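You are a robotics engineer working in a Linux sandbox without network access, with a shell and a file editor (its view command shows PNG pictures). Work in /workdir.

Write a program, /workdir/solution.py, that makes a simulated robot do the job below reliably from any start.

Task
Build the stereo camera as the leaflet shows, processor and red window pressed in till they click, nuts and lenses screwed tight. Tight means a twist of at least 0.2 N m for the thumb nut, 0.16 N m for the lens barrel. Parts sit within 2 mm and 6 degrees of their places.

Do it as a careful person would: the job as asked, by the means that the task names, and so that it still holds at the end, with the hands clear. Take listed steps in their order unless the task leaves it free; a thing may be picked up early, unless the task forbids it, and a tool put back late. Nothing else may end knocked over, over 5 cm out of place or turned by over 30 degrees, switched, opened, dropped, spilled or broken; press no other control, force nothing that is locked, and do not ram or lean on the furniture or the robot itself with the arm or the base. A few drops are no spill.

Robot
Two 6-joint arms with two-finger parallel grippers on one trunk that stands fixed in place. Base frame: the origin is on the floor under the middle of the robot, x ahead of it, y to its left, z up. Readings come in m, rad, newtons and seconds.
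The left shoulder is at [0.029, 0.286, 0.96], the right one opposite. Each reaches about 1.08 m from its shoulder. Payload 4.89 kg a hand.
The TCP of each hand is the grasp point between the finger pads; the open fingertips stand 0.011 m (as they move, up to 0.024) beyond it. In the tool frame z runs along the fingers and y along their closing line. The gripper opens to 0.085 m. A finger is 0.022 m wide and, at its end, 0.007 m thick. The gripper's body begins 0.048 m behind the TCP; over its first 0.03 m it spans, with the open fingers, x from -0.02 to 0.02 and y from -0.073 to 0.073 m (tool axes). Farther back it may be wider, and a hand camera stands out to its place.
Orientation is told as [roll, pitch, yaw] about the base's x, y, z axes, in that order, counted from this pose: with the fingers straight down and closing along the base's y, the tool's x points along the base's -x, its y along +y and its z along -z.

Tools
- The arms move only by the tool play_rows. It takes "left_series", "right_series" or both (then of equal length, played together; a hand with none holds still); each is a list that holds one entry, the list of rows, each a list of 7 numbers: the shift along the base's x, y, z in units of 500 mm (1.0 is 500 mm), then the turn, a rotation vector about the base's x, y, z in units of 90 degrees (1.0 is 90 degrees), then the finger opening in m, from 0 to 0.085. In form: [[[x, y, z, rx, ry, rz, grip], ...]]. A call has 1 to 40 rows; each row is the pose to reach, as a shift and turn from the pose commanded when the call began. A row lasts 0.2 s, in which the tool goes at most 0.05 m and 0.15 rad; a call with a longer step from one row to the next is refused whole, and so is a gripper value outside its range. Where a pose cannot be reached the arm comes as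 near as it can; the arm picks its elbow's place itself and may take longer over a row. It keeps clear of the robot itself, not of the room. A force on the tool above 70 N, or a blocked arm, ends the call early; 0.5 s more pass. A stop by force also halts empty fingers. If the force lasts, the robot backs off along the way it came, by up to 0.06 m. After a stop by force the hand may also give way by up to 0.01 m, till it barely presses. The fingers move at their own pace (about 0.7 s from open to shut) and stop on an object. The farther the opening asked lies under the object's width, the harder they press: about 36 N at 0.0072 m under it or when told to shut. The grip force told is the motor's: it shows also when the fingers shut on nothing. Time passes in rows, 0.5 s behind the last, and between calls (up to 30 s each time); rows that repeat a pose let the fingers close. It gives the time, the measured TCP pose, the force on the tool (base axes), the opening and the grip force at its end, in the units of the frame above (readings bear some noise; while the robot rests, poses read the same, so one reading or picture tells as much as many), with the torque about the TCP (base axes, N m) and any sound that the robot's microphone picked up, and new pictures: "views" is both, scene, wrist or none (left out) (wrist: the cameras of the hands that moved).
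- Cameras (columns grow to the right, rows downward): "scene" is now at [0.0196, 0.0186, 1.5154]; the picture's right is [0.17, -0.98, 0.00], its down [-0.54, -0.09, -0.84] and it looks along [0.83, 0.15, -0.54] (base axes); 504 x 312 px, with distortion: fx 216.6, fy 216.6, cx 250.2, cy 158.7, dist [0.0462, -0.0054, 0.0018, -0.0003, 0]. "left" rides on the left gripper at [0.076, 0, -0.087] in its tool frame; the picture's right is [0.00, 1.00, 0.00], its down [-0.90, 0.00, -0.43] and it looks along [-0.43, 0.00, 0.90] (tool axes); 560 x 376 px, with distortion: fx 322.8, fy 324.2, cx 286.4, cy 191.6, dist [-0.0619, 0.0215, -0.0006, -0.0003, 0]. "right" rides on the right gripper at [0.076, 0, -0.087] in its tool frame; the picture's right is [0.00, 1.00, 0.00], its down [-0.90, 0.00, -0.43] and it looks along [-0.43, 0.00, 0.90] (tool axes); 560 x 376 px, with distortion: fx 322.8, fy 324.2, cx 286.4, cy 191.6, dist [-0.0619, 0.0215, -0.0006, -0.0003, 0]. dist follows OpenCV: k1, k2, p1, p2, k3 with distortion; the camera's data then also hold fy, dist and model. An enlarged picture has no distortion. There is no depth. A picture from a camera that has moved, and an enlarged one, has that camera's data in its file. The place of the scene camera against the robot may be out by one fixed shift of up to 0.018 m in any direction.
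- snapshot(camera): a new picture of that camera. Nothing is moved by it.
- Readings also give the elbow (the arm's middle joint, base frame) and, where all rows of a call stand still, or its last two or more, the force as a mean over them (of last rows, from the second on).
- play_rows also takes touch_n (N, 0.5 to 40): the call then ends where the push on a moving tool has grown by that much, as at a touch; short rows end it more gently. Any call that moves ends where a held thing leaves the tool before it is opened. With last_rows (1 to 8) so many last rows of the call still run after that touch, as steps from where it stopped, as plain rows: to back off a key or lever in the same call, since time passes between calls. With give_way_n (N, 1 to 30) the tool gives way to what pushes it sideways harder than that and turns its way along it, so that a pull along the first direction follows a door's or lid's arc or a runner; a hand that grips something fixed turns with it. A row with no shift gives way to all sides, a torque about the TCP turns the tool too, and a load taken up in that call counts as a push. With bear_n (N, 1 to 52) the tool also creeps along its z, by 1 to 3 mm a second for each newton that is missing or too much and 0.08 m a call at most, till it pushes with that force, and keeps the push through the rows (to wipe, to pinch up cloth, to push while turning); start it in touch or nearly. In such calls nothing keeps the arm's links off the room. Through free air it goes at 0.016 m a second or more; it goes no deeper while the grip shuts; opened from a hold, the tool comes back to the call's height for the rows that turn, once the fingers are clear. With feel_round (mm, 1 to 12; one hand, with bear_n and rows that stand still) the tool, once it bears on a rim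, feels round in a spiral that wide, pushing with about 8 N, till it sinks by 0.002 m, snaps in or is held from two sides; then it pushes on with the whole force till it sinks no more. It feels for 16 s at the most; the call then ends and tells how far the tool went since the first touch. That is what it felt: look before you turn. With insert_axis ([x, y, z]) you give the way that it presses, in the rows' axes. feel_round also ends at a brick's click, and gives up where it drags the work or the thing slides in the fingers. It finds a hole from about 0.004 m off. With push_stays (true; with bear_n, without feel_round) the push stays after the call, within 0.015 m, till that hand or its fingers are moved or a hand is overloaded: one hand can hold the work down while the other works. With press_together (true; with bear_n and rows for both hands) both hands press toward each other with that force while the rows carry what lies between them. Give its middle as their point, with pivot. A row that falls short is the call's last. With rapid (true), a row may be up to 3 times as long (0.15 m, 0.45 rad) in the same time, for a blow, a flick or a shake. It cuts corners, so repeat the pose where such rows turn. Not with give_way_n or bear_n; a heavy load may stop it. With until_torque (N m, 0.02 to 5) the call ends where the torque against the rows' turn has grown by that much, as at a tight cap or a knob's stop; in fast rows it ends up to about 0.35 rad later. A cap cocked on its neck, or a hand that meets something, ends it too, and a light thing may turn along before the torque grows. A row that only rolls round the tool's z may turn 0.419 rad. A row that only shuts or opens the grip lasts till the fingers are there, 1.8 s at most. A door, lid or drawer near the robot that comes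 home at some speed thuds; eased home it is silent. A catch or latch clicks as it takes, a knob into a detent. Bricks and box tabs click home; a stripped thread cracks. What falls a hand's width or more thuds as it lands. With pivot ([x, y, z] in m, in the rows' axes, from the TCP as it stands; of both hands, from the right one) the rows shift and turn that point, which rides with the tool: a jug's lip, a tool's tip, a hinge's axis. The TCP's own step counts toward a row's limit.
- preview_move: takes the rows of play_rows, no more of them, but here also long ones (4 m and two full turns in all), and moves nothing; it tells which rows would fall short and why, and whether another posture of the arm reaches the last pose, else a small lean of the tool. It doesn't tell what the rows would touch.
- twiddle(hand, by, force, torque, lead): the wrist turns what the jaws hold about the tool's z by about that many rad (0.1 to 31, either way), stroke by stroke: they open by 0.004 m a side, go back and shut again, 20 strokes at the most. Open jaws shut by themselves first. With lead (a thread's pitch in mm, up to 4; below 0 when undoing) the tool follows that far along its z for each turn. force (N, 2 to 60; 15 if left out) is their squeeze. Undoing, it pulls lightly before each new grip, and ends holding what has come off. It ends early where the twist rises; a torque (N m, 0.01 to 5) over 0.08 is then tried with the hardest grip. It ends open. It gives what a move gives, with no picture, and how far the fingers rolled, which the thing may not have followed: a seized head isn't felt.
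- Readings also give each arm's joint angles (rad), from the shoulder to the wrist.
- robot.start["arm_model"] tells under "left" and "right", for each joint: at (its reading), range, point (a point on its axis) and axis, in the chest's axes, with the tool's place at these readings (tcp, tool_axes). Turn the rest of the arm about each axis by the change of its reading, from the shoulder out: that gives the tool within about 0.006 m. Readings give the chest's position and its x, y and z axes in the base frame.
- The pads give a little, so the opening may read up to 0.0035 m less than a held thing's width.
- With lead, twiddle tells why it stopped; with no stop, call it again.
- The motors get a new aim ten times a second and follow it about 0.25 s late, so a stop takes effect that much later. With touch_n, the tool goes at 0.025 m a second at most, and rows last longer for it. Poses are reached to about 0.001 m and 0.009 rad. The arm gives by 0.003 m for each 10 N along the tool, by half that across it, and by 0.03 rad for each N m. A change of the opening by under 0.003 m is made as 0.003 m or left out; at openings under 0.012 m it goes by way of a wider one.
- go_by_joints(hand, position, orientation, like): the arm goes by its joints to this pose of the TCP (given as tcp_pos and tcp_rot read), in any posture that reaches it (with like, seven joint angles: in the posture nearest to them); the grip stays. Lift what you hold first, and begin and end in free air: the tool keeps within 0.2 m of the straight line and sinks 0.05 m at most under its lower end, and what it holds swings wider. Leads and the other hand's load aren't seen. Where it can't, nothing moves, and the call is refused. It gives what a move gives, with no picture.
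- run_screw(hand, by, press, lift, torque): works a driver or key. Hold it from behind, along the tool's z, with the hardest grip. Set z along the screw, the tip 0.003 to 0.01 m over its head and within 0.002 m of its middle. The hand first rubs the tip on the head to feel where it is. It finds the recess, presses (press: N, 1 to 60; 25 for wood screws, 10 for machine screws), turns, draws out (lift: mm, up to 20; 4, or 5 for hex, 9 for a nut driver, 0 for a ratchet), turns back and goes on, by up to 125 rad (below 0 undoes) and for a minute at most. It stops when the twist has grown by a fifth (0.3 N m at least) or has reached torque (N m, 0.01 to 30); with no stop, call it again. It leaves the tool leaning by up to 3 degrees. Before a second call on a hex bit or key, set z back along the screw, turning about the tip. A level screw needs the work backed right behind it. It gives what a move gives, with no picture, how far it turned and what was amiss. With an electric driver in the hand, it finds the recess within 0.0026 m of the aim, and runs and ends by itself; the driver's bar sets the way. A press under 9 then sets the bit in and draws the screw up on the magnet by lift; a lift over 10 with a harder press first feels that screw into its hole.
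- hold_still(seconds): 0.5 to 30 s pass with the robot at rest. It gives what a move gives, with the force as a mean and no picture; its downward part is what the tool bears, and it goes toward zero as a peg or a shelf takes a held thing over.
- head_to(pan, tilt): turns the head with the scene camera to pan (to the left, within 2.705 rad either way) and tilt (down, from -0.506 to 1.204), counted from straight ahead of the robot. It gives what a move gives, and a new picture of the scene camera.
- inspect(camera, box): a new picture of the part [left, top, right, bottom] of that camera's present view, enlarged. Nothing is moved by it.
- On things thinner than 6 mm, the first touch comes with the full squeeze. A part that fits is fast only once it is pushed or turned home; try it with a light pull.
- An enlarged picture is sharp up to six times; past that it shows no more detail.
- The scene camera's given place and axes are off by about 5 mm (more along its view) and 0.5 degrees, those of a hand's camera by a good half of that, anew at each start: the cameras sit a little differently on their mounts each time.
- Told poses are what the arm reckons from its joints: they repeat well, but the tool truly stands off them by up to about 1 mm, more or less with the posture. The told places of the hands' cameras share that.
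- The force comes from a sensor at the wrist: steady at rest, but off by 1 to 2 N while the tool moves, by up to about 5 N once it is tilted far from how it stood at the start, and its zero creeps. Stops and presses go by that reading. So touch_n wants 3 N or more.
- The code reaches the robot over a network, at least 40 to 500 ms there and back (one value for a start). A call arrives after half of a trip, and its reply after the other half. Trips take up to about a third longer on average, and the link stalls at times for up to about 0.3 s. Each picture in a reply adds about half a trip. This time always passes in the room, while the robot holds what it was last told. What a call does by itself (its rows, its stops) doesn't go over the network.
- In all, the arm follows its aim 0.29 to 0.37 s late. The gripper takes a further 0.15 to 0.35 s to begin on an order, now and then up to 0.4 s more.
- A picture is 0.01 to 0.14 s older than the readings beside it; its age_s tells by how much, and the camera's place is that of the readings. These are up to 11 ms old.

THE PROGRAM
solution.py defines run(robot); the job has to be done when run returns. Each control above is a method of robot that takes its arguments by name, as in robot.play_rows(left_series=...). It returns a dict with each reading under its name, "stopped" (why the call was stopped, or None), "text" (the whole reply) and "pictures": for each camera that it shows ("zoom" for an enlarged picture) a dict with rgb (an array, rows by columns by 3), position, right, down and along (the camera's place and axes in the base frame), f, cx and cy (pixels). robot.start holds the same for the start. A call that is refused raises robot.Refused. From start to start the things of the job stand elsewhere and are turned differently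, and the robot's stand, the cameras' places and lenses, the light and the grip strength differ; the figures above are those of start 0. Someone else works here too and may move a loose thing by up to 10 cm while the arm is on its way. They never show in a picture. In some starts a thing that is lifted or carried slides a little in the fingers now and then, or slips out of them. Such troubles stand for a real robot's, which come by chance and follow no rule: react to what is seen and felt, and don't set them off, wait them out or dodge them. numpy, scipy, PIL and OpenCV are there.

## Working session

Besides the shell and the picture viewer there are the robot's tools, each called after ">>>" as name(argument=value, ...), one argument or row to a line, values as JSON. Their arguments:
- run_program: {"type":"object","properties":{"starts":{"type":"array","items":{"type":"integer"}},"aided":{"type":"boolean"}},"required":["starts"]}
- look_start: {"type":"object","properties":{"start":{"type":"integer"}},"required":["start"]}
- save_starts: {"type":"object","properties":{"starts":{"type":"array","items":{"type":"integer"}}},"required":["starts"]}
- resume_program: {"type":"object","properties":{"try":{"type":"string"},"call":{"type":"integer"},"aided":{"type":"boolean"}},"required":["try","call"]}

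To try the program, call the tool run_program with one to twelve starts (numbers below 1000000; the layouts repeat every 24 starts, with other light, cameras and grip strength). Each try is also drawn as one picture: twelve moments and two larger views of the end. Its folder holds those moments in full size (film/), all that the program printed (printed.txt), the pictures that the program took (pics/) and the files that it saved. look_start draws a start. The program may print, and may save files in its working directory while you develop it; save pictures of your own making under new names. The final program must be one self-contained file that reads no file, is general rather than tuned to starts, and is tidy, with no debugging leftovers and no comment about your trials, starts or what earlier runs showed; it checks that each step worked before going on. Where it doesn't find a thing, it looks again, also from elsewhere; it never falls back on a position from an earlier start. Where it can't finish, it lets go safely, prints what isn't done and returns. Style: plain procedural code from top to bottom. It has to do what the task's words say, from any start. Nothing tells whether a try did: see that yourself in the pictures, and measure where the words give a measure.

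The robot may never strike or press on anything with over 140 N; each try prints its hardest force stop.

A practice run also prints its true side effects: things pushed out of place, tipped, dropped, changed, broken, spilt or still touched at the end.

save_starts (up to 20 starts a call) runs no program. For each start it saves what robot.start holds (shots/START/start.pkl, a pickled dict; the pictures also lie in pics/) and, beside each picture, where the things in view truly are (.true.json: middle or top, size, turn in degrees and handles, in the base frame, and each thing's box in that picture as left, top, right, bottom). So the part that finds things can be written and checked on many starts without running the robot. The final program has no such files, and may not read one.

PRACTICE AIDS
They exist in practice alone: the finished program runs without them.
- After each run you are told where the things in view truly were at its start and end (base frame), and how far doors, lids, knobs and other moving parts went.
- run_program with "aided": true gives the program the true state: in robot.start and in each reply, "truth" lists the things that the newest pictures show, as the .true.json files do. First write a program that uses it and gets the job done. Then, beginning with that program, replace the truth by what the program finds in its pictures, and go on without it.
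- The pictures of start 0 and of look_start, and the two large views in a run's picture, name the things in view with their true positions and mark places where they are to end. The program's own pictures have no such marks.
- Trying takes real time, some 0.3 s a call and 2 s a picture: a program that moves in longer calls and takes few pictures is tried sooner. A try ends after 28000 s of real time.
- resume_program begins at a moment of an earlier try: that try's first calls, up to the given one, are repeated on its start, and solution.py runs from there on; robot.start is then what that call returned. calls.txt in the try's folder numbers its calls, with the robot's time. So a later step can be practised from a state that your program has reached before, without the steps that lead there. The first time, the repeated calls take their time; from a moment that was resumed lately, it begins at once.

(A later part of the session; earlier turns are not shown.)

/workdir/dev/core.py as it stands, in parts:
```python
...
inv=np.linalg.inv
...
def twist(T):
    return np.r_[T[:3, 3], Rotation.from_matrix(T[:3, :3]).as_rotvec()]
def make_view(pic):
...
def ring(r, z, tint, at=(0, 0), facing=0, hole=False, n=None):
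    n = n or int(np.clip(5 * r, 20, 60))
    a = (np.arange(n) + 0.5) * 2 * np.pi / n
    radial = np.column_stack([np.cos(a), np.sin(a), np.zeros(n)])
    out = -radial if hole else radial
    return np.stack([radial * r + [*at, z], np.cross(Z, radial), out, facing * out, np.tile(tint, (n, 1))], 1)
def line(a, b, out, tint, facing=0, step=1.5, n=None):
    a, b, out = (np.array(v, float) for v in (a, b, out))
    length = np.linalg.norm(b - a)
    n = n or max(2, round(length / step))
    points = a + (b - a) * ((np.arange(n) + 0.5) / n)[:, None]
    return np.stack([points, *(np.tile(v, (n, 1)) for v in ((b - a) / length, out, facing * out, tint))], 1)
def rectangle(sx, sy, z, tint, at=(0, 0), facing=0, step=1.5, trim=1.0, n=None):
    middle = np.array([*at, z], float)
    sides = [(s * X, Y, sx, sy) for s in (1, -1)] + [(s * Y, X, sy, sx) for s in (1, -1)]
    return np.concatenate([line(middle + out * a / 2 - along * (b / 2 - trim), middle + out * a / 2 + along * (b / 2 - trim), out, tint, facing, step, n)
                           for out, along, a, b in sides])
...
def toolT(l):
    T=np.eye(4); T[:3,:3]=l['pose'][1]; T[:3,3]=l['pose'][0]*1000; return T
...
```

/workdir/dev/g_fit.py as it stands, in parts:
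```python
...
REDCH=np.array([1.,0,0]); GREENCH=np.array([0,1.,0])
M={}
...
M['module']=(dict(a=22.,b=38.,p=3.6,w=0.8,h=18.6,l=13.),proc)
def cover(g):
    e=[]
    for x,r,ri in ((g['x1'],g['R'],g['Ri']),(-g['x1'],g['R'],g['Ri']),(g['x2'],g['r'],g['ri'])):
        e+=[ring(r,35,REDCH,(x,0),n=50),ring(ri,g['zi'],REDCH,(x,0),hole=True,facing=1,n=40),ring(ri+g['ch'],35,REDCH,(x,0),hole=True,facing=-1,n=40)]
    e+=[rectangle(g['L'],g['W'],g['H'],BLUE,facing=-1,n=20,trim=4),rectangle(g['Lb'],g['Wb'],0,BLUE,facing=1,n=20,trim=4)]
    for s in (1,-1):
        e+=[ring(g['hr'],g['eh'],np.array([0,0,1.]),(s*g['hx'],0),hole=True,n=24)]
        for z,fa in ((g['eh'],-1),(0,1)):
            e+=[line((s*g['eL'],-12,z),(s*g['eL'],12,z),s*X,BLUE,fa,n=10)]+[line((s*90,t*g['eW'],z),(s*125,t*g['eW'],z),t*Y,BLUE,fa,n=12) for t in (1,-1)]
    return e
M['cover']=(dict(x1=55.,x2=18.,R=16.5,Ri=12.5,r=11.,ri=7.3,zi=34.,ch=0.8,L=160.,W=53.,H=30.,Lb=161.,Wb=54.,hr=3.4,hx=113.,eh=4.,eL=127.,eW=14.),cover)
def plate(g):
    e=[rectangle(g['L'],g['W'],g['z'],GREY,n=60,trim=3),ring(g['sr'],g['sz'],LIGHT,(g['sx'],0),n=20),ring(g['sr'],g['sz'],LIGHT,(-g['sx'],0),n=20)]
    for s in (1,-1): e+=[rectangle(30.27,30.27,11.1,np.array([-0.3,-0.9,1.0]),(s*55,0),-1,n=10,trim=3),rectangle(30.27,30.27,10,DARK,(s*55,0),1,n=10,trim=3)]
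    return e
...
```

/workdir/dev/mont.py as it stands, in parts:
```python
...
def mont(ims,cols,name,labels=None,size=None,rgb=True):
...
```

View /workdir/start0/pics/000_scene.png

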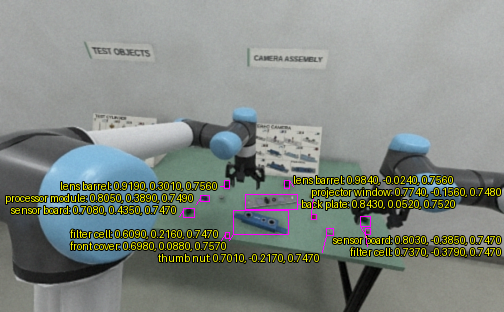

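```bash
cd /workdir && ls pics runs/007_start3 runs/007_start3/* | head -120; cat shots/0/pics/*scene*.true.json | head -50; python3 - <<'E'
import json,glob
for s in range(12):
    d={}
    for f in glob.glob(f'shots/{s}/pics/*.true.json'):
        j=json.load(open(f))
        L=j if isinstance(j,list) else j.get('things',j)
        for t in L:
            d[(t['name'],tuple(t['centre'][:2]))]=t
    print(s,' '.join('%s(%d,%d%s)'%(k[0].split()[-1][:4],k[1][0]*1000,k[1][1]*1000,',%d'%t['yaw'] if k[0] in('back plate','front cover') else '') for k,t in sorted(d.items())))
E
```

```text
runs/007_start3/calls.txt
runs/007_start3/film.png
runs/007_start3/log.pkl
runs/007_start3/printed.txt
runs/007_start3/solution.py

pics:
g_barrel.png
g_board.png
g_cell.png
g_cover.png
g_module.png
g_nut.png
g_projector.png
g_window.png
leaflet.png
m1.png
m2.png
m3.png
scenes.png

runs/007_start3:
calls.txt
film
film.png
log.pkl
pics
printed.txt
solution.py

runs/007_start3/film:
00_0s.png
01_5s.png
02_11s.png
03_18s.png
04_23s.png
05_31s.png
06_46s.png
07_54s.png
08_62s.png
09_69s.png
10_75s.png
11_78s.png

runs/007_start3/pics:
000_left.json
000_left.png
000_right.json
000_right.png
000_scene.json
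000_scene.png
002_left.json
002_left.png
003_zoom.json
003_zoom.png
004_zoom.json
004_zoom.png
007_zoom.json
007_zoom.png
010_zoom.json
010_zoom.png
012_zoom.json
012_zoom.png
015_left.json
015_left.png
016_zoom.json
016_zoom.png
017_left.json
017_left.png
019_zoom.json
019_zoom.png
020_left.json
020_left.png
021_zoom.json
021_zoom.png
022_left.json
022_left.png
024_zoom.json
024_zoom.png
025_left.json
025_left.png
026_zoom.json
026_zoom.png
027_left.json
027_left.png
029_zoom.json
029_zoom.png
030_left.json
030_left.png
031_zoom.json
031_zoom.png
032_left.json
032_left.png
034_zoom.json
034_zoom.png
035_left.json
035_left.png
036_zoom.json
036_zoom.png
037_left.json
037_left.png
039_zoom.json
039_zoom.png
040_left.json
040_left.png
041_zoom.json
041_zoom.png
044_right.json
044_right.png
045_zoom.json
045_zoom.png
046_zoom.json
046_zoom.png
049_zoom.json
049_zoom.png
051_zoom.json
051_zoom.png
054_zoom.json
054_zoom.png
{"time_s": 0.0, "things": [{"name": "back plate", "centre": [0.843, 0.052, 0.752], "size": [0.258, 0.058, 0.024], "yaw": -71.0, "tilt": 0, "foot_top_z": [0.74, 0.764], "box": [245, 194, 297, 209]}, {"name": "sensor board", "centre": [0.708, 0.435, 0.747], "size": [0.041, 0.041, 0.014], "yaw": 56.0, "tilt": 0, "foot_top_z": [0.74, 0.754], "box": [183, 208, 194, 217]}, {"name": "filter cell", "centre": [0.609, 0.216, 0.747], "size": [0.018, 0.018, 0.014], "yaw": 58.0, "tilt": 0, "foot_top_z": [0.74, 0.754], "box": [225, 232, 229, 238]}, {"name": "sensor board", "centre": [0.803, -0.385, 0.747], "size": [0.041, 0.041, 0.014], "yaw": -24.0, "tilt": 0, "foot_top_z": [0.74, 0.754], "box": [360, 216, 370, 226]}, {"name": "filter cell", "centre": [0.737, -0.379, 0.747], "size": [0.018, 0.018, 0.014], "yaw": -157.0, "tilt": 0, "foot_top_z": [0.74, 0.754], "box": [365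, 228, 370, 234]}, {"name": "dot projector", "centre": [0.911, -0.151, 0.752], "size": [0.014, 0.014, 0.024], "yaw": -105.0, "tilt": 0, "foot_top_z": [0.74, 0.764]}, {"name": "front cover", "centre": [0.698, 0.088, 0.757], "size": [0.254, 0.054, 0.035], "yaw": -102.0, "tilt": 0, "foot_top_z": [0.74, 0.775], "box": [233, 210, 288, 234]}, {"name": "processor module", "centre": [0.805, 0.389, 0.749], "size": [0.022, 0.038, 0.019], "yaw": 160.0, "tilt": 0, "foot_top_z": [0.74, 0.759], "box": [200, 195, 209, 201]}, {"name": "thumb nut", "centre": [0.701, -0.217, 0.747], "size": [0.026, 0.026, 0.015], "yaw": -169.0, "tilt": 0, "foot_top_z": [0.74, 0.755], "box": [326, 228, 333, 235]}, {"name": "projector window", "centre": [0.774, -0.156, 0.748], "size": [0.022, 0.022, 0.016], "yaw": 9.0, "tilt": 0, "foot_top_z": [0.74, 0.756], "box": [311, 214, 316, 219]}, {"name": "lens barrel", "centre": [0.919, 0.301, 0.756], "size": [0.033, 0.033, 0.033], "yaw": -31.0, "tilt": 0, "foot_top_z": [0.74, 0.773], "box": [224, 180, 229, 188]}, {"name": "lens barrel", "centre": [0.984, -0.024, 0.756], "size": [0.033, 0.033, 0.033], "yaw": 130.0, "tilt": 0, "foot_top_z": [0.74, 0.773], "box": [284, 180, 289, 188]}]}0 plat(843,52,-71) proj(911,-151) cell(609,216) cell(737,-379) cove(698,88,-102) barr(919,301) barr(984,-24) modu(805,389) wind(774,-156) boar(708,435) boar(803,-385) nut(701,-217)
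1 plat(824,114,-92) proj(786,-74) cell(728,194) cell(951,180) cove(987,-105,82) barr(706,70) barr(836,474) modu(879,302) wind(711,-121) boar(690,430) boar(851,-348) nut(738,-195) nut(1026,199)
2 plat(776,258,79) proj(726,-173) cell(654,175) cell(707,445) cove(911,97,88) barr(647,48) barr(920,434) modu(857,429) wind(711,-1) boar(647,-240) boar(678,325) nut(762,-217) nut(911,327)
3 plat(795,145,-90) proj(765,-109) cell(711,27) cell(989,306) cove(949,121,91) barr(747,506) barr(771,-179) modu(859,230) wind(877,-73) boar(677,440) boar(691,167) nut(679,88) nut(763,432)
4 plat(798,115,-96) proj(617,35) cell(724,182) cell(892,-193) cove(919,263,77) barr(798,306) barr(922,10) modu(632,467) wind(784,-105) boar(658,-148) boar(689,239) nut(737,-152) nut(737,302)
5 plat(819,32,104) proj(705,-238) cell(698,-110) cell(716,177) cove(951,183,-102) barr(830,372) barr(837,-169) modu(659,164) wind(653,-35) boar(661,78) boar(775,216) nut(647,236) nut(801,-259)
6 plat(783,18,-88) proj(902,-246) cell(640,-336) cell(679,-34) cove(924,94,102) barr(748,-191) barr(916,268) modu(661,202) wind(651,-156) boar(651,42) boar(905,-154) nut(683,-246) nut(783,342)
7 plat(728,208,-179) proj(713,-116) cell(646,60) cell(740,109) cove(915,145,-90) barr(926,-53) barr(1018,104) modu(864,310) wind(781,-162) boar(698,-272) boar(738,369) nut(790,45) nut(853,99)
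8 plat(792,60,88) proj(761,-113) cell(782,248) cell(932,-122) cove(965,91,-69) barr(714,-63) barr(770,416) modu(897,280) wind(818,-293) boar(712,49) boar(796,305) nut(860,164) nut(873,-124)
9 plat(741,107,108) proj(687,-168) cell(707,-108) cell(762,-65) cove(943,310,-71) barr(727,298) barr(964,127) modu(799,437) wind(853,-178) boar(658,349) boar(716,-256) nut(634,72) nut(744,393)
10 plat(815,171,-79) proj(762,-289) cell(642,25) cell(928,246) cove(996,-21,92) barr(772,-10) barr(795,458) modu(685,128) wind(914,18) boar(634,364) boar(919,-203) nut(793,-135) nut(932,161)
11 plat(817,9,95) proj(637,-382) cell(632,245) cell(639,-307) cove(916,-102,-89) barr(788,-432) barr(855,218) modu(718,299) boar(648,89) boar(807,-234) nut(743,-66) nut(773,249)
```

View /workdir/pics/leaflet.png

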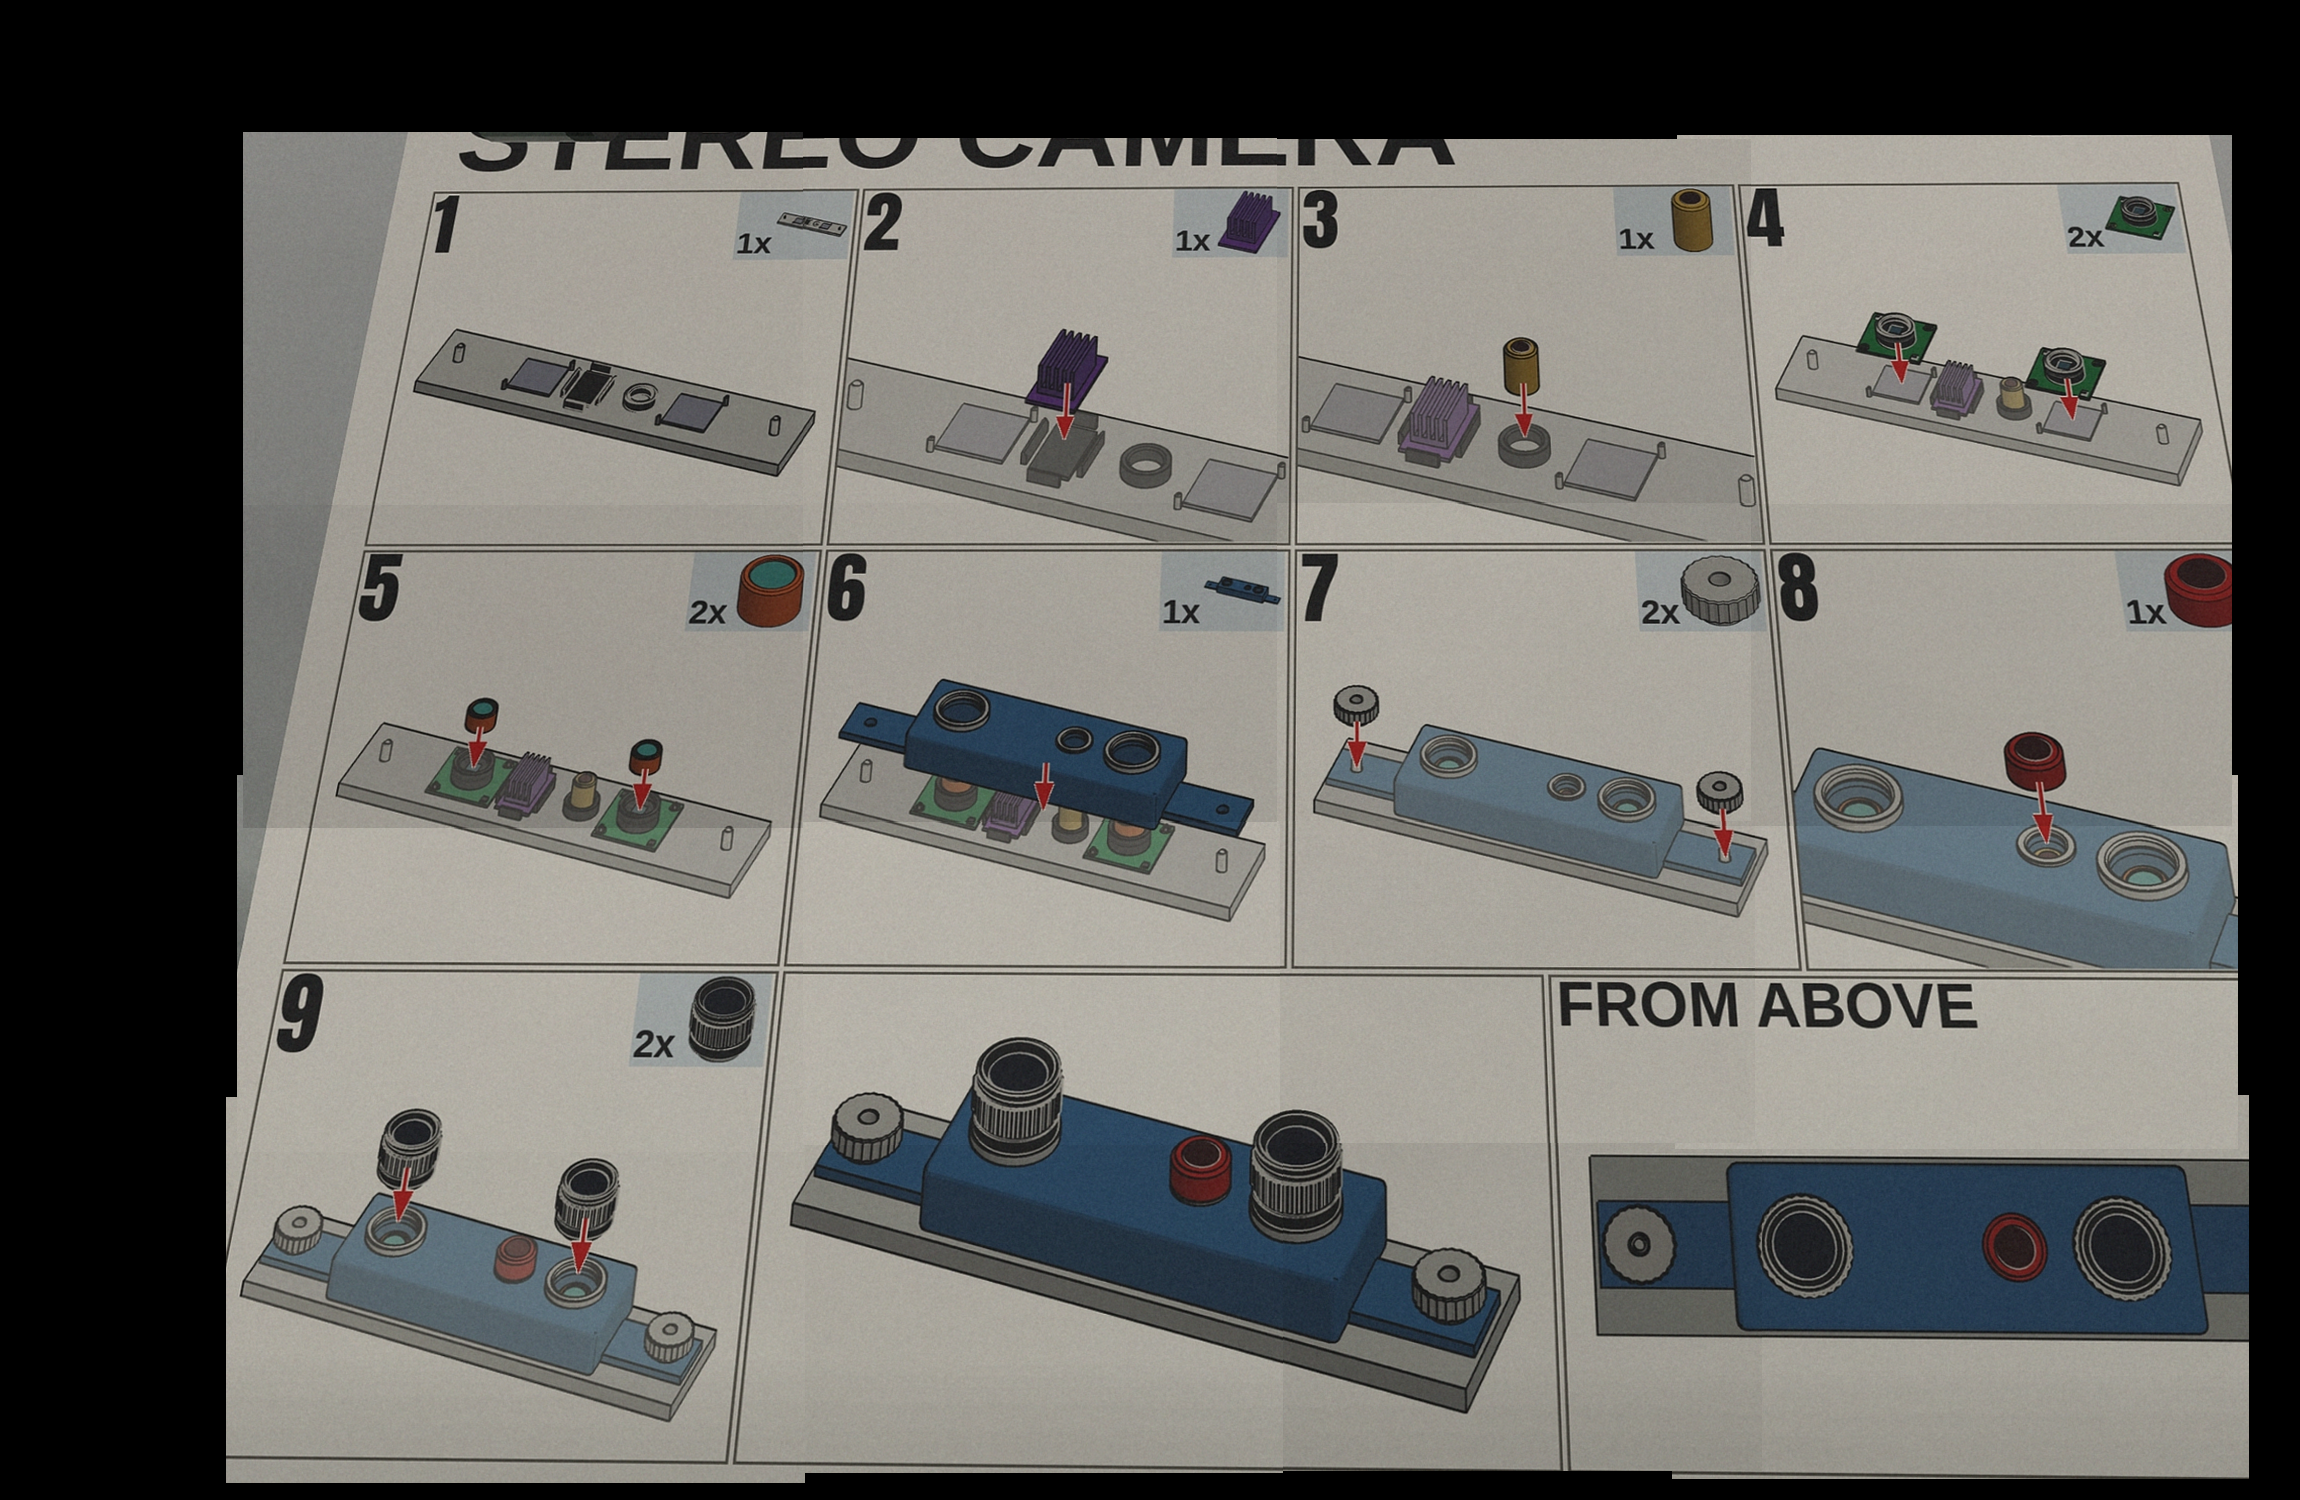

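View /workdir/pics/g_cover.png

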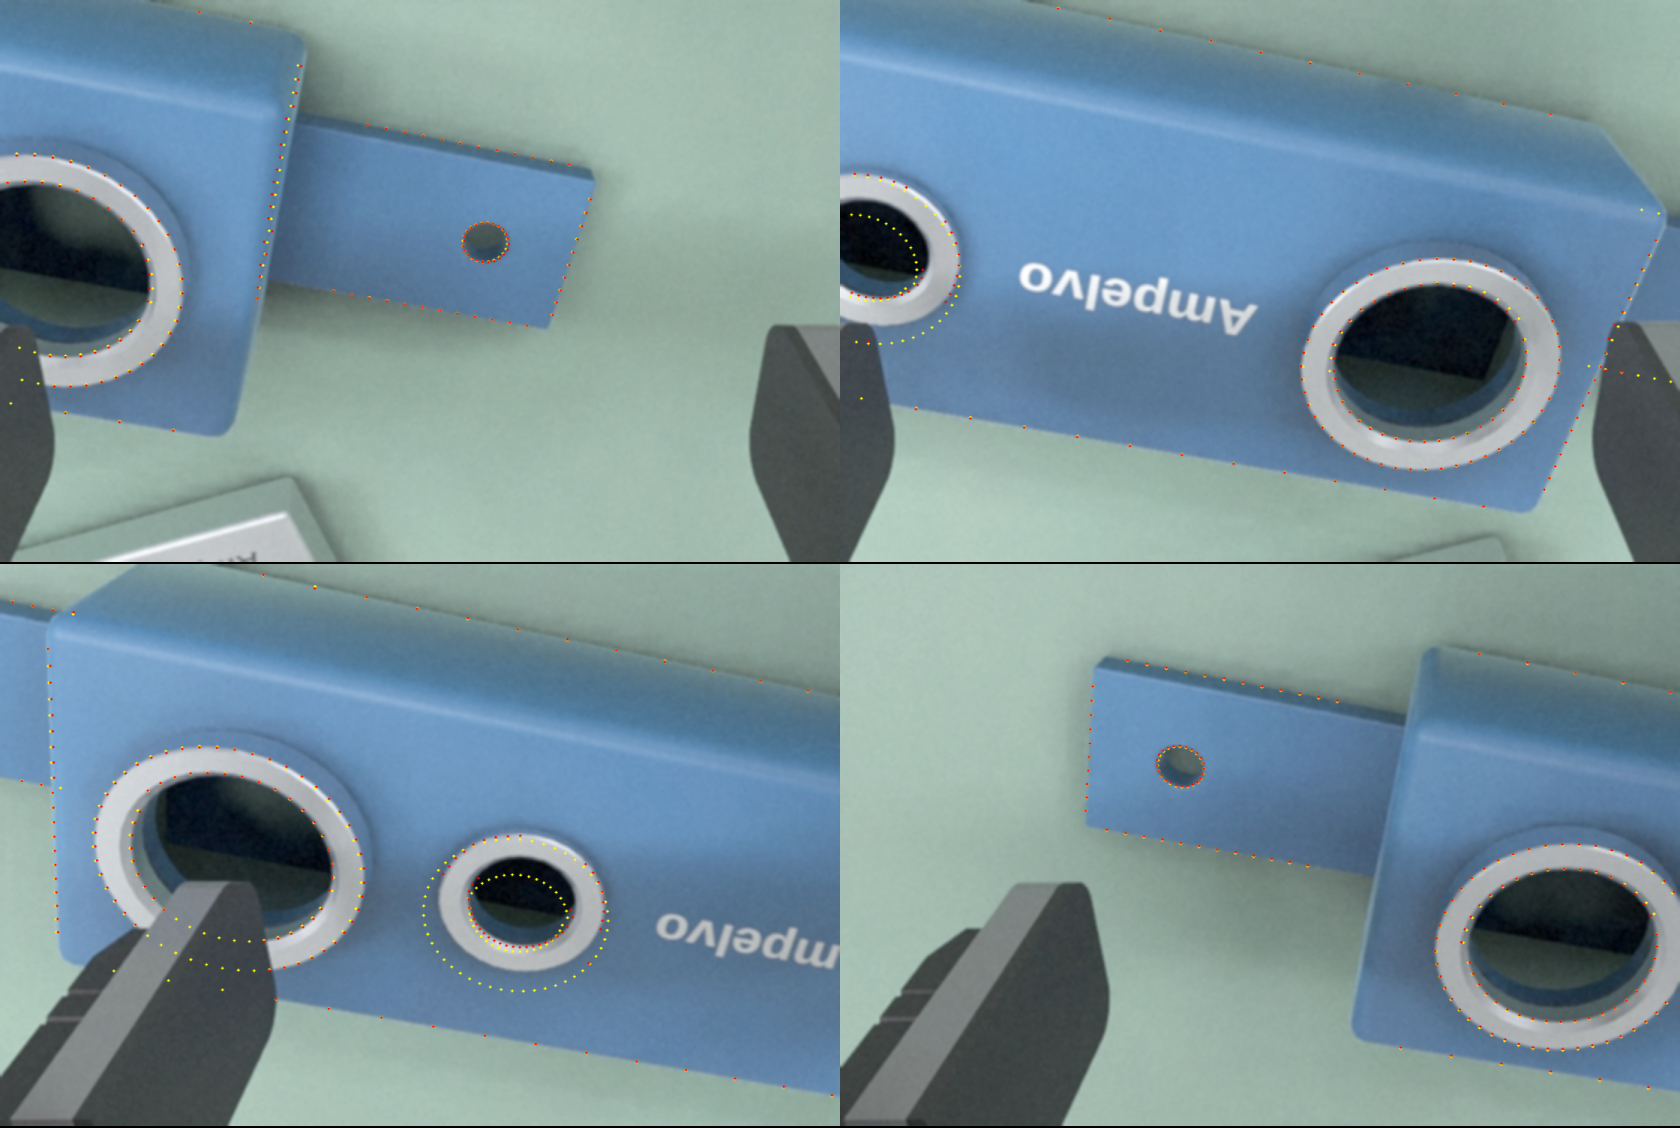

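```bash
cd /workdir && export OMP_NUM_THREADS=1 OPENBLAS_NUM_THREADS=1 && python3 - <<'E'
s=open('dev/g_fit.py').read()
a=s.index('def cover(g):'); b=s.index('def plate(g):')
s=s[:a]+'''def cover(g):
    e=[]
    for x,r,ri,z,dz,ch in ((g['x1'],g['R'],g['Ri'],g['Z'],g['dz'],g['ch']),(-g['x1'],g['R'],g['Ri'],g['Z'],g['dz'],g['ch']),(g['x2'],g['r'],g['ri'],g['z'],g['dz2'],g['ch2'])):
        e+=[ring(r,z,REDCH,(x,0),n=50),ring(ri,z-dz,REDCH,(x,0),hole=True,facing=1,n=40),ring(ri+ch,z,REDCH,(x,0),hole=True,facing=-1,n=40)]
    e+=[rectangle(g['L'],g['W'],g['H'],BLUE,facing=-1,n=20,trim=4),rectangle(g['Lb'],g['Wb'],0,BLUE,facing=1,n=20,trim=4)]
    for s in (1,-1):
        e+=[ring(g['hr'],g['eh'],np.array([0,0,1.]),(s*g['hx'],0),hole=True,n=24)]
        for z,fa in ((g['eh'],-1),(0,1)):
            e+=[line((s*g['eL'],-12,z),(s*g['eL'],12,z),s*X,BLUE,fa,n=10)]+[line((s*90,t*g['eW'],z),(s*125,t*g['eW'],z),t*Y,BLUE,fa,n=12) for t in (1,-1)]
    return e
M['cover']=(dict(x1=55.,x2=18.,R=16.7,Ri=12.6,r=10.5,ri=6.6,Z=35.,z=32.,dz=0.5,dz2=0.5,ch=0.,ch2=0.,L=160.,W=53.,H=30.,Lb=161.,Wb=54.,hr=3.4,hx=113.,eh=4.,eL=127.,eW=14.),cover)
'''+s[b:]
open('dev/g_fit.py','w').write(s)
E
time python3 dev/g_fit.py cover
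```

```text
cover 0 left 0.44 0.223 [ 0.21  0.48 -0.99  0.02  0.   -0.  ]
cover 0 right 0.43 0.231 [ 1.13  0.82 -1.28  0.02 -0.   -0.01]
cover 4 left 0.4 0.244 [ 0.26  0.13 -1.3  -0.02 -0.    0.01]
cover 0.104 {'x1': 54.99, 'x2': 17.96, 'R': 16.74, 'Ri': 12.6, 'r': 10.94, 'ri': 7.18, 'Z': 34.51, 'z': 31.49, 'dz': 0.75, 'dz2': 0.56, 'ch': 0.47, 'ch2': 0.32, 'L': 160.22, 'W': 53.43, 'H': 27.87, 'Lb': 159.2, 'Wb': 52.32, 'hr': 3.53, 'hx': 113.09, 'eh': 4.34, 'eL': 126.96, 'eW': 13.88} z0 [739.79 739.4  739.37]
real	0m7.216s
user	0m6.787s
sys	0m0.420s
```

View /workdir/pics/g_cover.png

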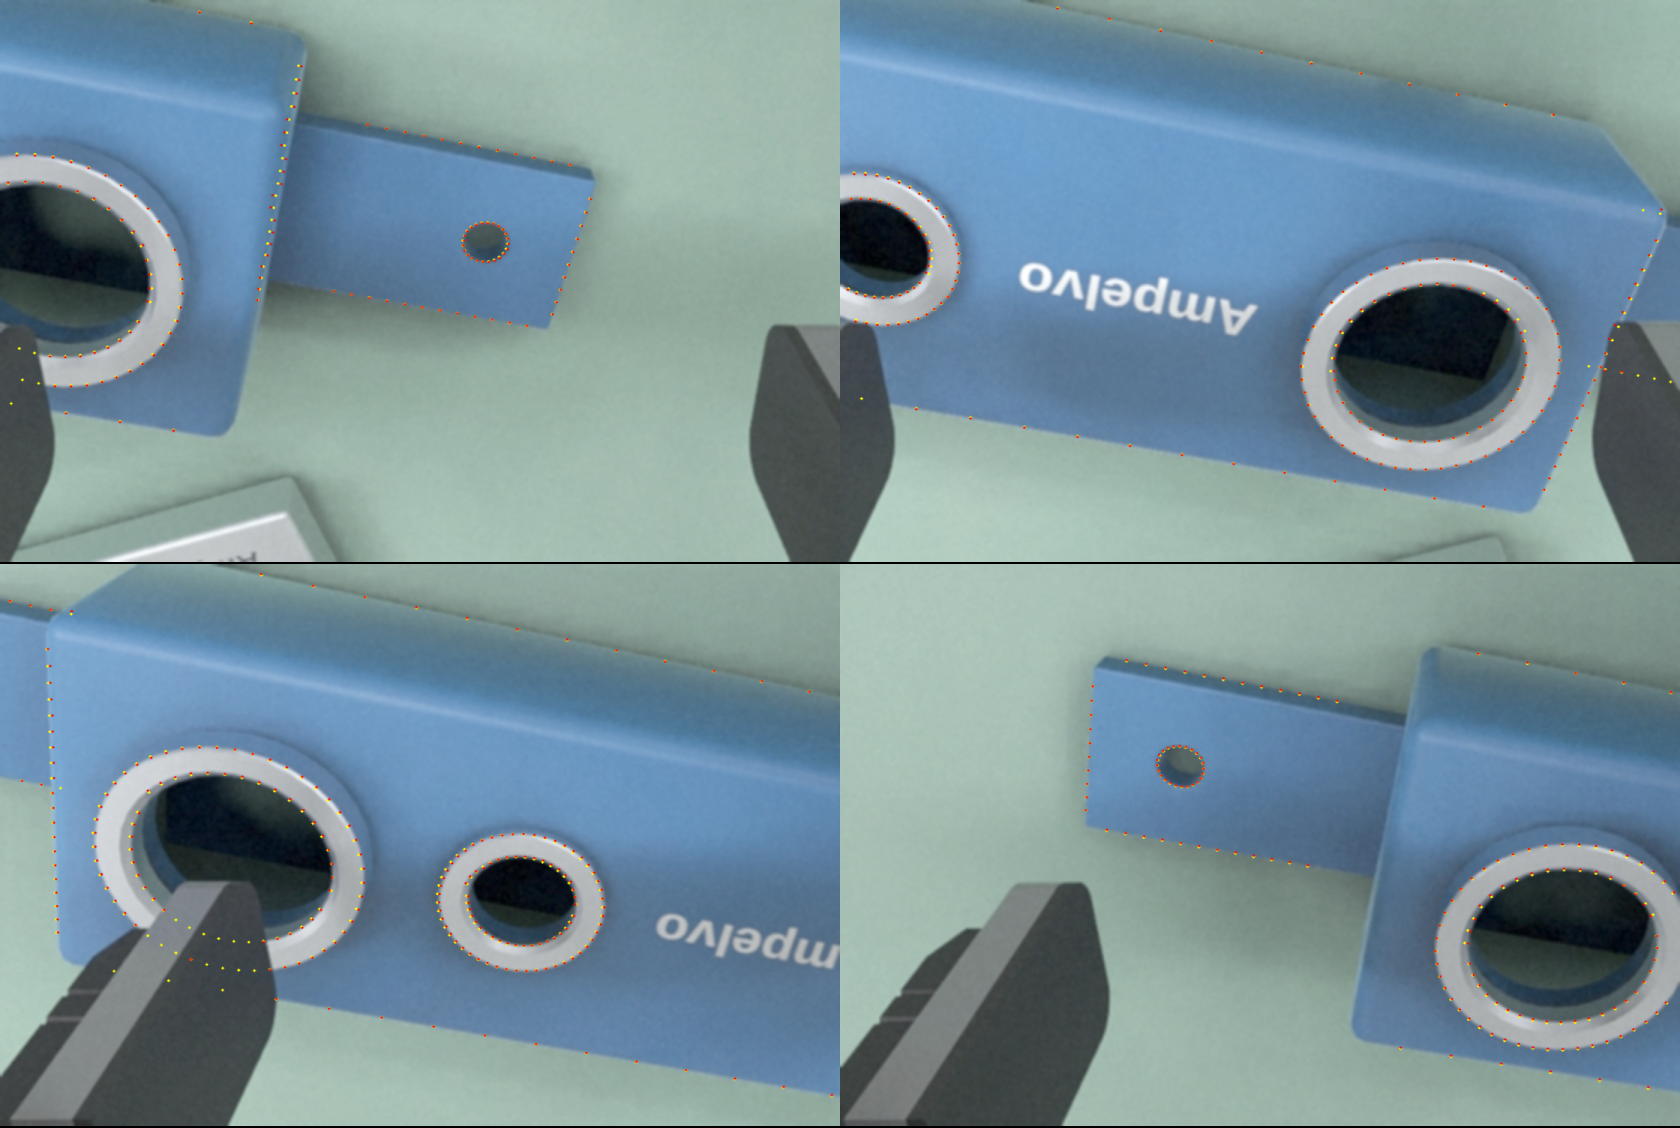

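```bash
cd /workdir && export OMP_NUM_THREADS=1 OPENBLAS_NUM_THREADS=1 && python3 - <<'E'
import sys; sys.path.insert(0,'dev')
from core import *
import pickle, pprint
np.set_printoptions(suppress=True,linewidth=200,precision=3)
s=pickle.load(open('shots/0/start.pkl','rb'))
print([k for k in s])
pprint.pprint(s['arm_model']['left'],width=200,compact=True)
print([k for k in s['arm_model']])
print({k:v for k,v in s['pictures']['left'].items() if k!='rgb'})
L=pickle.load(open('runs/008_start5/log.pkl','rb'))
print({k:v for k,v in L[3]['zoom'].items() if k!='rgb'},L[3]['pose'])
ls=[l for l in L if l['hand']=='left']
M0=inv(toolT(ls[0]))@make_view(ls[0]['zoom'])['pose']
tw=np.array([twist(inv(M0)@inv(toolT(l))@make_view(l['zoom'])['pose'])*[1,1,1,1000,1000,1000] for l in ls])
print(tw.std(0),tw.mean(0)); print(tw[:12])
E
head -30 runs/008_start5/printed.txt | cut -c1-150; cat dev/g_plate.py | head -40
```

```text
['stopped', 'text', 't', 'left_tcp_pos', 'left_tcp_rot', 'left_wrist_force', 'left_ft_torque', 'left_opening', 'left_finger_force', 'left_joint angles', 'left_elbow', 'right_tcp_pos', 'right_tcp_rot', 'right_wrist_force', 'right_ft_torque', 'right_opening', 'right_finger_force', 'right_joint angles', 'right_elbow', 'chest position', 'chest axes', 'head pan, tilt', 'pictures', 'arm_model']
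{'at': [0.22742, 0.40265, 0.0, 1.46817, 1.87047, 1.57062, 0.22742],
 'axis': [[0.0, 0.0, -1.0], [0.2254, 0.9743, 0.0], [0.0, 0.0, 0.0], [0.2254, 0.9743, 0.0], [-0.2254, -0.9743, 0.0], [0.9743, -0.2254, -0.0003], [0.0003, 0.0001, 1.0]],
 'point': [[0.06, 0.42, 0.0], [0.0289, 0.2855, 0.0], [0.0289, 0.2855, 0.0], [0.2207, 0.3756, 0.391], [0.5855, 0.2912, 0.2752], [0.5569, 0.1675, 0.2752], [0.6543, 0.1449, 0.1751]],
 'range': [[-2.96706, 2.96706], [-1.65806, 1.95477], [0.0, 0.0], [0.03491, 2.86234], [-1.15192, 4.76475], [-2.96706, 2.96706], [-3.05433, 3.05433]],
 'slides': [False, False, False, False, False, False, False],
 'tcp': [0.6542, 0.1449, 0.0331],
 'tool_axes': [[-1.0, 0.0, 0.0003], [0.0, 1.0, -0.0001], [-0.0003, -0.0001, -1.0]]}
['left', 'right']
{'position': array([0.578, 0.145, 1.08 ]), 'right': array([0.003, 1.   , 0.   ]), 'down': array([ 0.903, -0.002,  0.43 ]), 'along': array([ 0.43 , -0.001, -0.903]), 'f': 322.8, 'cx': 286.4, 'cy': 191.6, 'fy': 324.2, 'dist': array([-0.062,  0.021, -0.001, -0.   ,  0.   ]), 'model': 'radial', 'age_s': 0.086}
{'position': array([0.718, 0.159, 0.882]), 'right': array([ 0.002,  1.   , -0.001]), 'down': array([ 0.901, -0.002,  0.433]), 'along': array([ 0.433, -0.002, -0.901]), 'f': 687.9, 'cx': 423.0, 'cy': 125.3, 'age_s': 0.041} (array([0.794, 0.159, 0.795]), array([[-1.   ,  0.002,  0.002],
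       [ 0.002,  1.   , -0.002],
       [-0.002, -0.002, -1.   ]]))
[0.155 0.145 0.156 0.596 0.59  0.557] [ 0.191  0.043 -0.022  0.737 -1.194 -0.35 ]
[[-0.    -0.    -0.     0.     0.     0.   ]
 [ 0.1   -0.087  0.18   0.     0.072 -0.045]
 [ 0.264 -0.086  0.122  1.422 -2.274 -0.643]
 [-0.2    0.223 -0.063  1.553 -0.306 -0.021]
 [ 0.449  0.305 -0.406  1.523 -1.422 -0.074]
 [ 0.047  0.18   0.088  1.524 -1.548 -1.109]
 [ 0.447 -0.138 -0.175  1.3   -1.689 -0.708]
 [ 0.348  0.082 -0.343 -0.387 -1.639 -0.478]
 [ 0.147  0.048  0.194  0.06  -1.823 -0.381]
 [ 0.362 -0.13   0.109  0.86  -0.998  0.484]
 [ 0.233  0.087 -0.017  1.193 -1.815 -0.427]
 [ 0.034  0.181  0.251  1.013 -1.933 -0.616]]
x+0.3 t 4.8 pos [0.6801, 0.2999, 0.9504] rot [0.0, 0.0, -0.002] F [-0.8, -0.1, -0.3] T [0.0, -0.11, 0.01] open 0.0853 gf 0.0 stopped None
x+0.3 t 5.9 pos [0.6801, 0.2999, 0.9504] rot [0.0, 0.0, -0.002] F [-1.0, 0.1, -0.1] T [-0.03, -0.14, 0.01] open 0.0853 gf 0.1 stopped None
x+0.3 t 7.0 pos [0.6812, 0.3003, 0.9503] rot [0.0, 0.0, -0.002] F [-0.2, 0.0, 0.1] T [0.0, -0.03, 0.0] open 0.0853 gf 0.0 stopped None
x+0.3 t 8.0 pos [0.6812, 0.3003, 0.9503] rot [0.0, 0.0, -0.002] F [0.1, 0.1, 0.3] T [-0.02, 0.01, 0.0] open 0.0853 gf 0.0 stopped None
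x+0.3 t 9.1 pos [0.6812, 0.3003, 0.9503] rot [0.0, 0.0, -0.002] F [-0.4, -0.3, 0.1] T [0.04, -0.06, 0.0] open 0.0853 gf 0.1 stopped None
x+0.3 t 10.2 pos [0.682, 0.3003, 0.9504] rot [0.0, 0.0, -0.002] F [0.2, 0.5, 0.3] T [-0.08, 0.03, 0.0] open 0.0853 gf 0.1 stopped None
x+0.3 t 11.2 pos [0.682, 0.3003, 0.9504] rot [0.0, 0.0, -0.002] F [-0.1, 0.4, 0.1] T [-0.08, -0.02, -0.01] open 0.0853 gf 0.1 stopped None
x+0.3 t 12.3 pos [0.682, 0.3003, 0.9504] rot [0.0, 0.0, -0.002] F [0.2, 0.7, 0.2] T [-0.12, 0.03, -0.01] open 0.0853 gf 0.1 stopped None
x+0.3 t 13.4 pos [0.682, 0.3003, 0.9504] rot [0.0, 0.0, -0.002] F [0.5, 0.6, 0.2] T [-0.1, 0.07, 0.0] open 0.0853 gf 0.1 stopped None
x+0.3 t 14.5 pos [0.6832, 0.3003, 0.9503] rot [0.0, 0.0, -0.002] F [0.4, 0.4, 0.5] T [-0.08, 0.07, 0.0] open 0.0853 gf 0.0 stopped None
x+0.3 t 15.6 pos [0.6832, 0.3003, 0.9503] rot [0.0, 0.0, -0.002] F [0.1, 0.7, 0.8] T [-0.1, 0.02, -0.01] open 0.0853 gf 0.0 stopped None
x+0.3 t 16.6 pos [0.6832, 0.3003, 0.9503] rot [0.0, 0.0, -0.002] F [0.3, 0.3, 0.6] T [-0.06, 0.04, -0.01] open 0.0853 gf 0.1 stopped None
y+0.3 t 17.7 pos [0.6832, 0.3003, 0.9503] rot [0.0, 0.0, -0.002] F [0.2, 0.3, 0.7] T [-0.06, 0.03, 0.0] open 0.0853 gf 0.0 stopped None
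y+0.3 t 18.8 pos [0.6832, 0.3003, 0.9503] rot [0.0, 0.0, -0.002] F [0.0, 0.3, 0.7] T [-0.05, 0.0, -0.01] open 0.0853 gf 0.0 stopped None
y+0.3 t 19.9 pos [0.6841, 0.3015, 0.9502] rot [0.0, 0.0, -0.002] F [0.1, 0.6, 0.6] T [-0.1, 0.01, -0.01] open 0.0853 gf 0.1 stopped None
y+0.3 t 20.9 pos [0.684, 0.3015, 0.9502] rot [0.0, 0.0, -0.002] F [0.0, 1.0, 0.6] T [-0.16, 0.01, 0.0] open 0.0853 gf 0.1 stopped None
y+0.3 t 22.0 pos [0.684, 0.3015, 0.9502] rot [0.0, 0.0, -0.002] F [0.0, 0.6, 0.8] T [-0.09, 0.01, -0.01] open 0.0853 gf 0.1 stopped None
y+0.3 t 23.1 pos [0.6837, 0.3025, 0.9503] rot [0.0, 0.0, -0.002] F [-0.1, 0.5, 0.2] T [-0.08, -0.01, 0.0] open 0.0853 gf 0.1 stopped None
y+0.3 t 24.1 pos [0.6837, 0.3025, 0.9502] rot [0.0, 0.0, -0.002] F [0.2, 0.6, 0.2] T [-0.1, 0.03, -0.01] open 0.0853 gf 0.0 stopped None
y+0.3 t 25.2 pos [0.6837, 0.3025, 0.9502] rot [0.0, 0.0, -0.002] F [0.0, 0.6, 0.3] T [-0.1, 0.0, -0.01] open 0.0853 gf 0.0 stopped None
z-3 t 26.3 pos [0.6838, 0.3026, 0.9472] rot [0.0, 0.0, -0.002] F [-0.2, 0.4, -0.4] T [-0.05, -0.02, 0.0] open 0.0853 gf 0.0 stopped None
z-3 t 27.4 pos [0.6839, 0.3025, 0.9442] rot [0.0, 0.0, -0.002] F [-0.3, 0.3, 0.7] T [-0.04, -0.05, -0.01] open 0.0853 gf 0.0 stopped None
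z-3 t 28.5 pos [0.6839, 0.3025, 0.941] rot [0.0, 0.0, -0.002] F [0.2, 0.4, 0.5] T [-0.05, 0.03, 0.01] open 0.0853 gf 0.0 stopped None
z-3 t 29.6 pos [0.6838, 0.3022, 0.9378] rot [0.0, 0.0, -0.002] F [0.1, 0.4, 0.3] T [-0.04, 0.03, 0.0] open 0.0853 gf 0.0 stopped None
z-3 t 30.6 pos [0.6836, 0.3023, 0.9351] rot [0.0, 0.0, -0.002] F [0.5, 0.2, 0.2] T [-0.03, 0.07, 0.01] open 0.0853 gf 0.0 stopped None
z-3 t 31.7 pos [0.6838, 0.3025, 0.9318] rot [0.0, 0.0, -0.002] F [0.0, 0.7, 0.2] T [-0.11, 0.01, 0.0] open 0.0853 gf 0.0 stopped None
z-3 t 32.8 pos [0.6839, 0.3026, 0.9288] rot [0.0, 0.0, -0.002] F [0.0, 0.4, 0.5] T [-0.06, 0.0, 0.0] open 0.0853 gf 0.1 stopped None
z-3 t 33.9 pos [0.6836, 0.3033, 0.9257] rot [0.0, 0.0, -0.002] F [0.1, 0.0, 0.4] T [-0.01, 0.02, 0.01] open 0.0853 gf 0.0 stopped None
import sys; sys.path.insert(0,'dev')
from core import *; from mont import mont
import pickle
from scipy.optimize import least_squares
VIOLET=np.array([-0.3,-0.9,1.0]); GREY=np.array([1.2,-1.4,0.5])
G0=dict(ring_x=17.,ring_r=10.2,ring_in=7.3,ring_h=6.,ring_h2=5.,sock_x=-18.,sock_a=17.5,sock_b=31.,sock_h=1.,pad_x=55.,pad=29.,pad_h=1.,L=258.,W=55.,z_e=-0.3,
        wall_a=13.4,wall_b=21.4,wall_h=6.5)
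def model(g):
    e=[ring(g['ring_r'],g['ring_h'],DARK,(g['ring_x'],0),-1,n=48),ring(g['ring_r'],0,DARK,(g['ring_x'],0),1,n=48),
       ring(g['ring_in'],0,DARK,(g['ring_x'],0),1,True,n=40),ring(g['ring_in'],g['ring_h2'],DARK,(g['ring_x'],0),-1,True,n=40),
       rectangle(g['sock_a'],g['sock_b'],g['sock_h'],DARK,(g['sock_x'],0),-1,n=10),rectangle(g['sock_a'],g['sock_b'],0,DARK,(g['sock_x'],0),1,n=10)]
    for s in (1,-1):
        e+=[rectangle(g['pad'],g['pad'],g['pad_h'],VIOLET,(s*g['pad_x'],0),-1,n=10,trim=3),rectangle(g['pad'],g['pad'],0,DARK,(s*g['pad_x'],0),1,n=10,trim=3)]
        for z,fa in ((0,1),(g['wall_h'],-1)):
            e+=[line((g['sock_x']+s*g['wall_a'],-10,z),(g['sock_x']+s*g['wall_a'],10,z),s*X,DARK,fa,n=8),line((g['sock_x']-5,s*g['wall_b'],z),(g['sock_x']+5,s*g['wall_b'],z),s*Y,DARK,fa,n=6)]
    e+=[rectangle(g['L'],g['W'],g['z_e'],GREY,n=30,trim=3)]
    return np.concatenate(e)
sets=[]
for st in (3,5,6,8):
    L=pickle.load(open(f'runs/007_start{st}/log.pkl','rb'))
    for h in ('left','right'):
        ls=[l for l in L if l['name']=='plate' and l['hand']==h]
        if not ls: continue
        t=[t for t in ls[0]['truth'] if t['name']=='back plate'][0]
        T=frame([t['centre'][0]*1000,t['centre'][1]*1000,748],Z*np.radians(t['yaw']))
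        views=[make_view(l['zoom']) for l in ls]
        if st==3:
            L5=pickle.load(open('runs/005_start3/log.pkl','rb'))
            views+=[make_view(l['zoom']) for l in L5[:10]]
        sets.append(dict(st=st,h=h,T=T,views=views,x=np.zeros(12)))
keys=list(G0); gv=np.array([G0[k] for k in keys])
def posed(s,x):
    M=frame(x[:3],x[3:6]/1000); T=s['T']@frame(x[6:9],x[9:]/1000)
    return T,[dict(v,pose=v['pose']@M) for v in s['views']]
def resid(s,x,E,ms):
    T,vs=posed(s,x); out=[]
    for v,(idx,tg,nr,_) in zip(vs,ms):
        at,d=project(v,carry(T,E[idx,0])); out.append(np.sum((at-tg)*nr,1)*d/v['f'])
    return np.concatenate(out)
if __name__=='__main__':
```

```bash
cd /workdir && export OMP_NUM_THREADS=1 OPENBLAS_NUM_THREADS=1 && python3 - <<'E'
import sys; sys.path.insert(0,'dev')
from core import *; from mont import mont
import pickle
sets=pickle.load(open('dev/set_plate.pkl','rb'))
ims=[]
for s in sets[:2]: ims.append(s['views'][0]['img'])
L=pickle.load(open('runs/007_start5/log.pkl','rb'))
print([(l['name'],l['hand']) for l in L] if isinstance(L,list) else L.keys())
pl=[l for l in L if l['name'] not in('finger','survey')]
for l in pl[:40:10]:
    ims.append(l['zoom']['rgb'] if 'zoom' in l else l['pic']['rgb'])
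ims=[(255*(i/255.)**0.75) for i in ims]
mont(ims,3,'m1')
E
```

```text
[('survey', 'left'), ('finger', 'left'), ('finger', 'left'), ('finger', 'left'), ('finger', 'left'), ('finger', 'left'), ('plate', 'left'), ('plate', 'left'), ('plate', 'left'), ('plate', 'left'), ('plate', 'left'), ('plate', 'left'), ('plate', 'left'), ('plate', 'left'), ('plate', 'left'), ('plate', 'left'), ('plate', 'left'), ('survey', 'right'), ('finger', 'right'), ('finger', 'right'), ('finger', 'right'), ('finger', 'right'), ('finger', 'right'), ('plate', 'right'), ('plate', 'right'), ('plate', 'right'), ('plate', 'right'), ('plate', 'right'), ('plate', 'right'), ('plate', 'right'), ('plate', 'right'), ('plate', 'right'), ('plate', 'right'), ('plate', 'right')]
```

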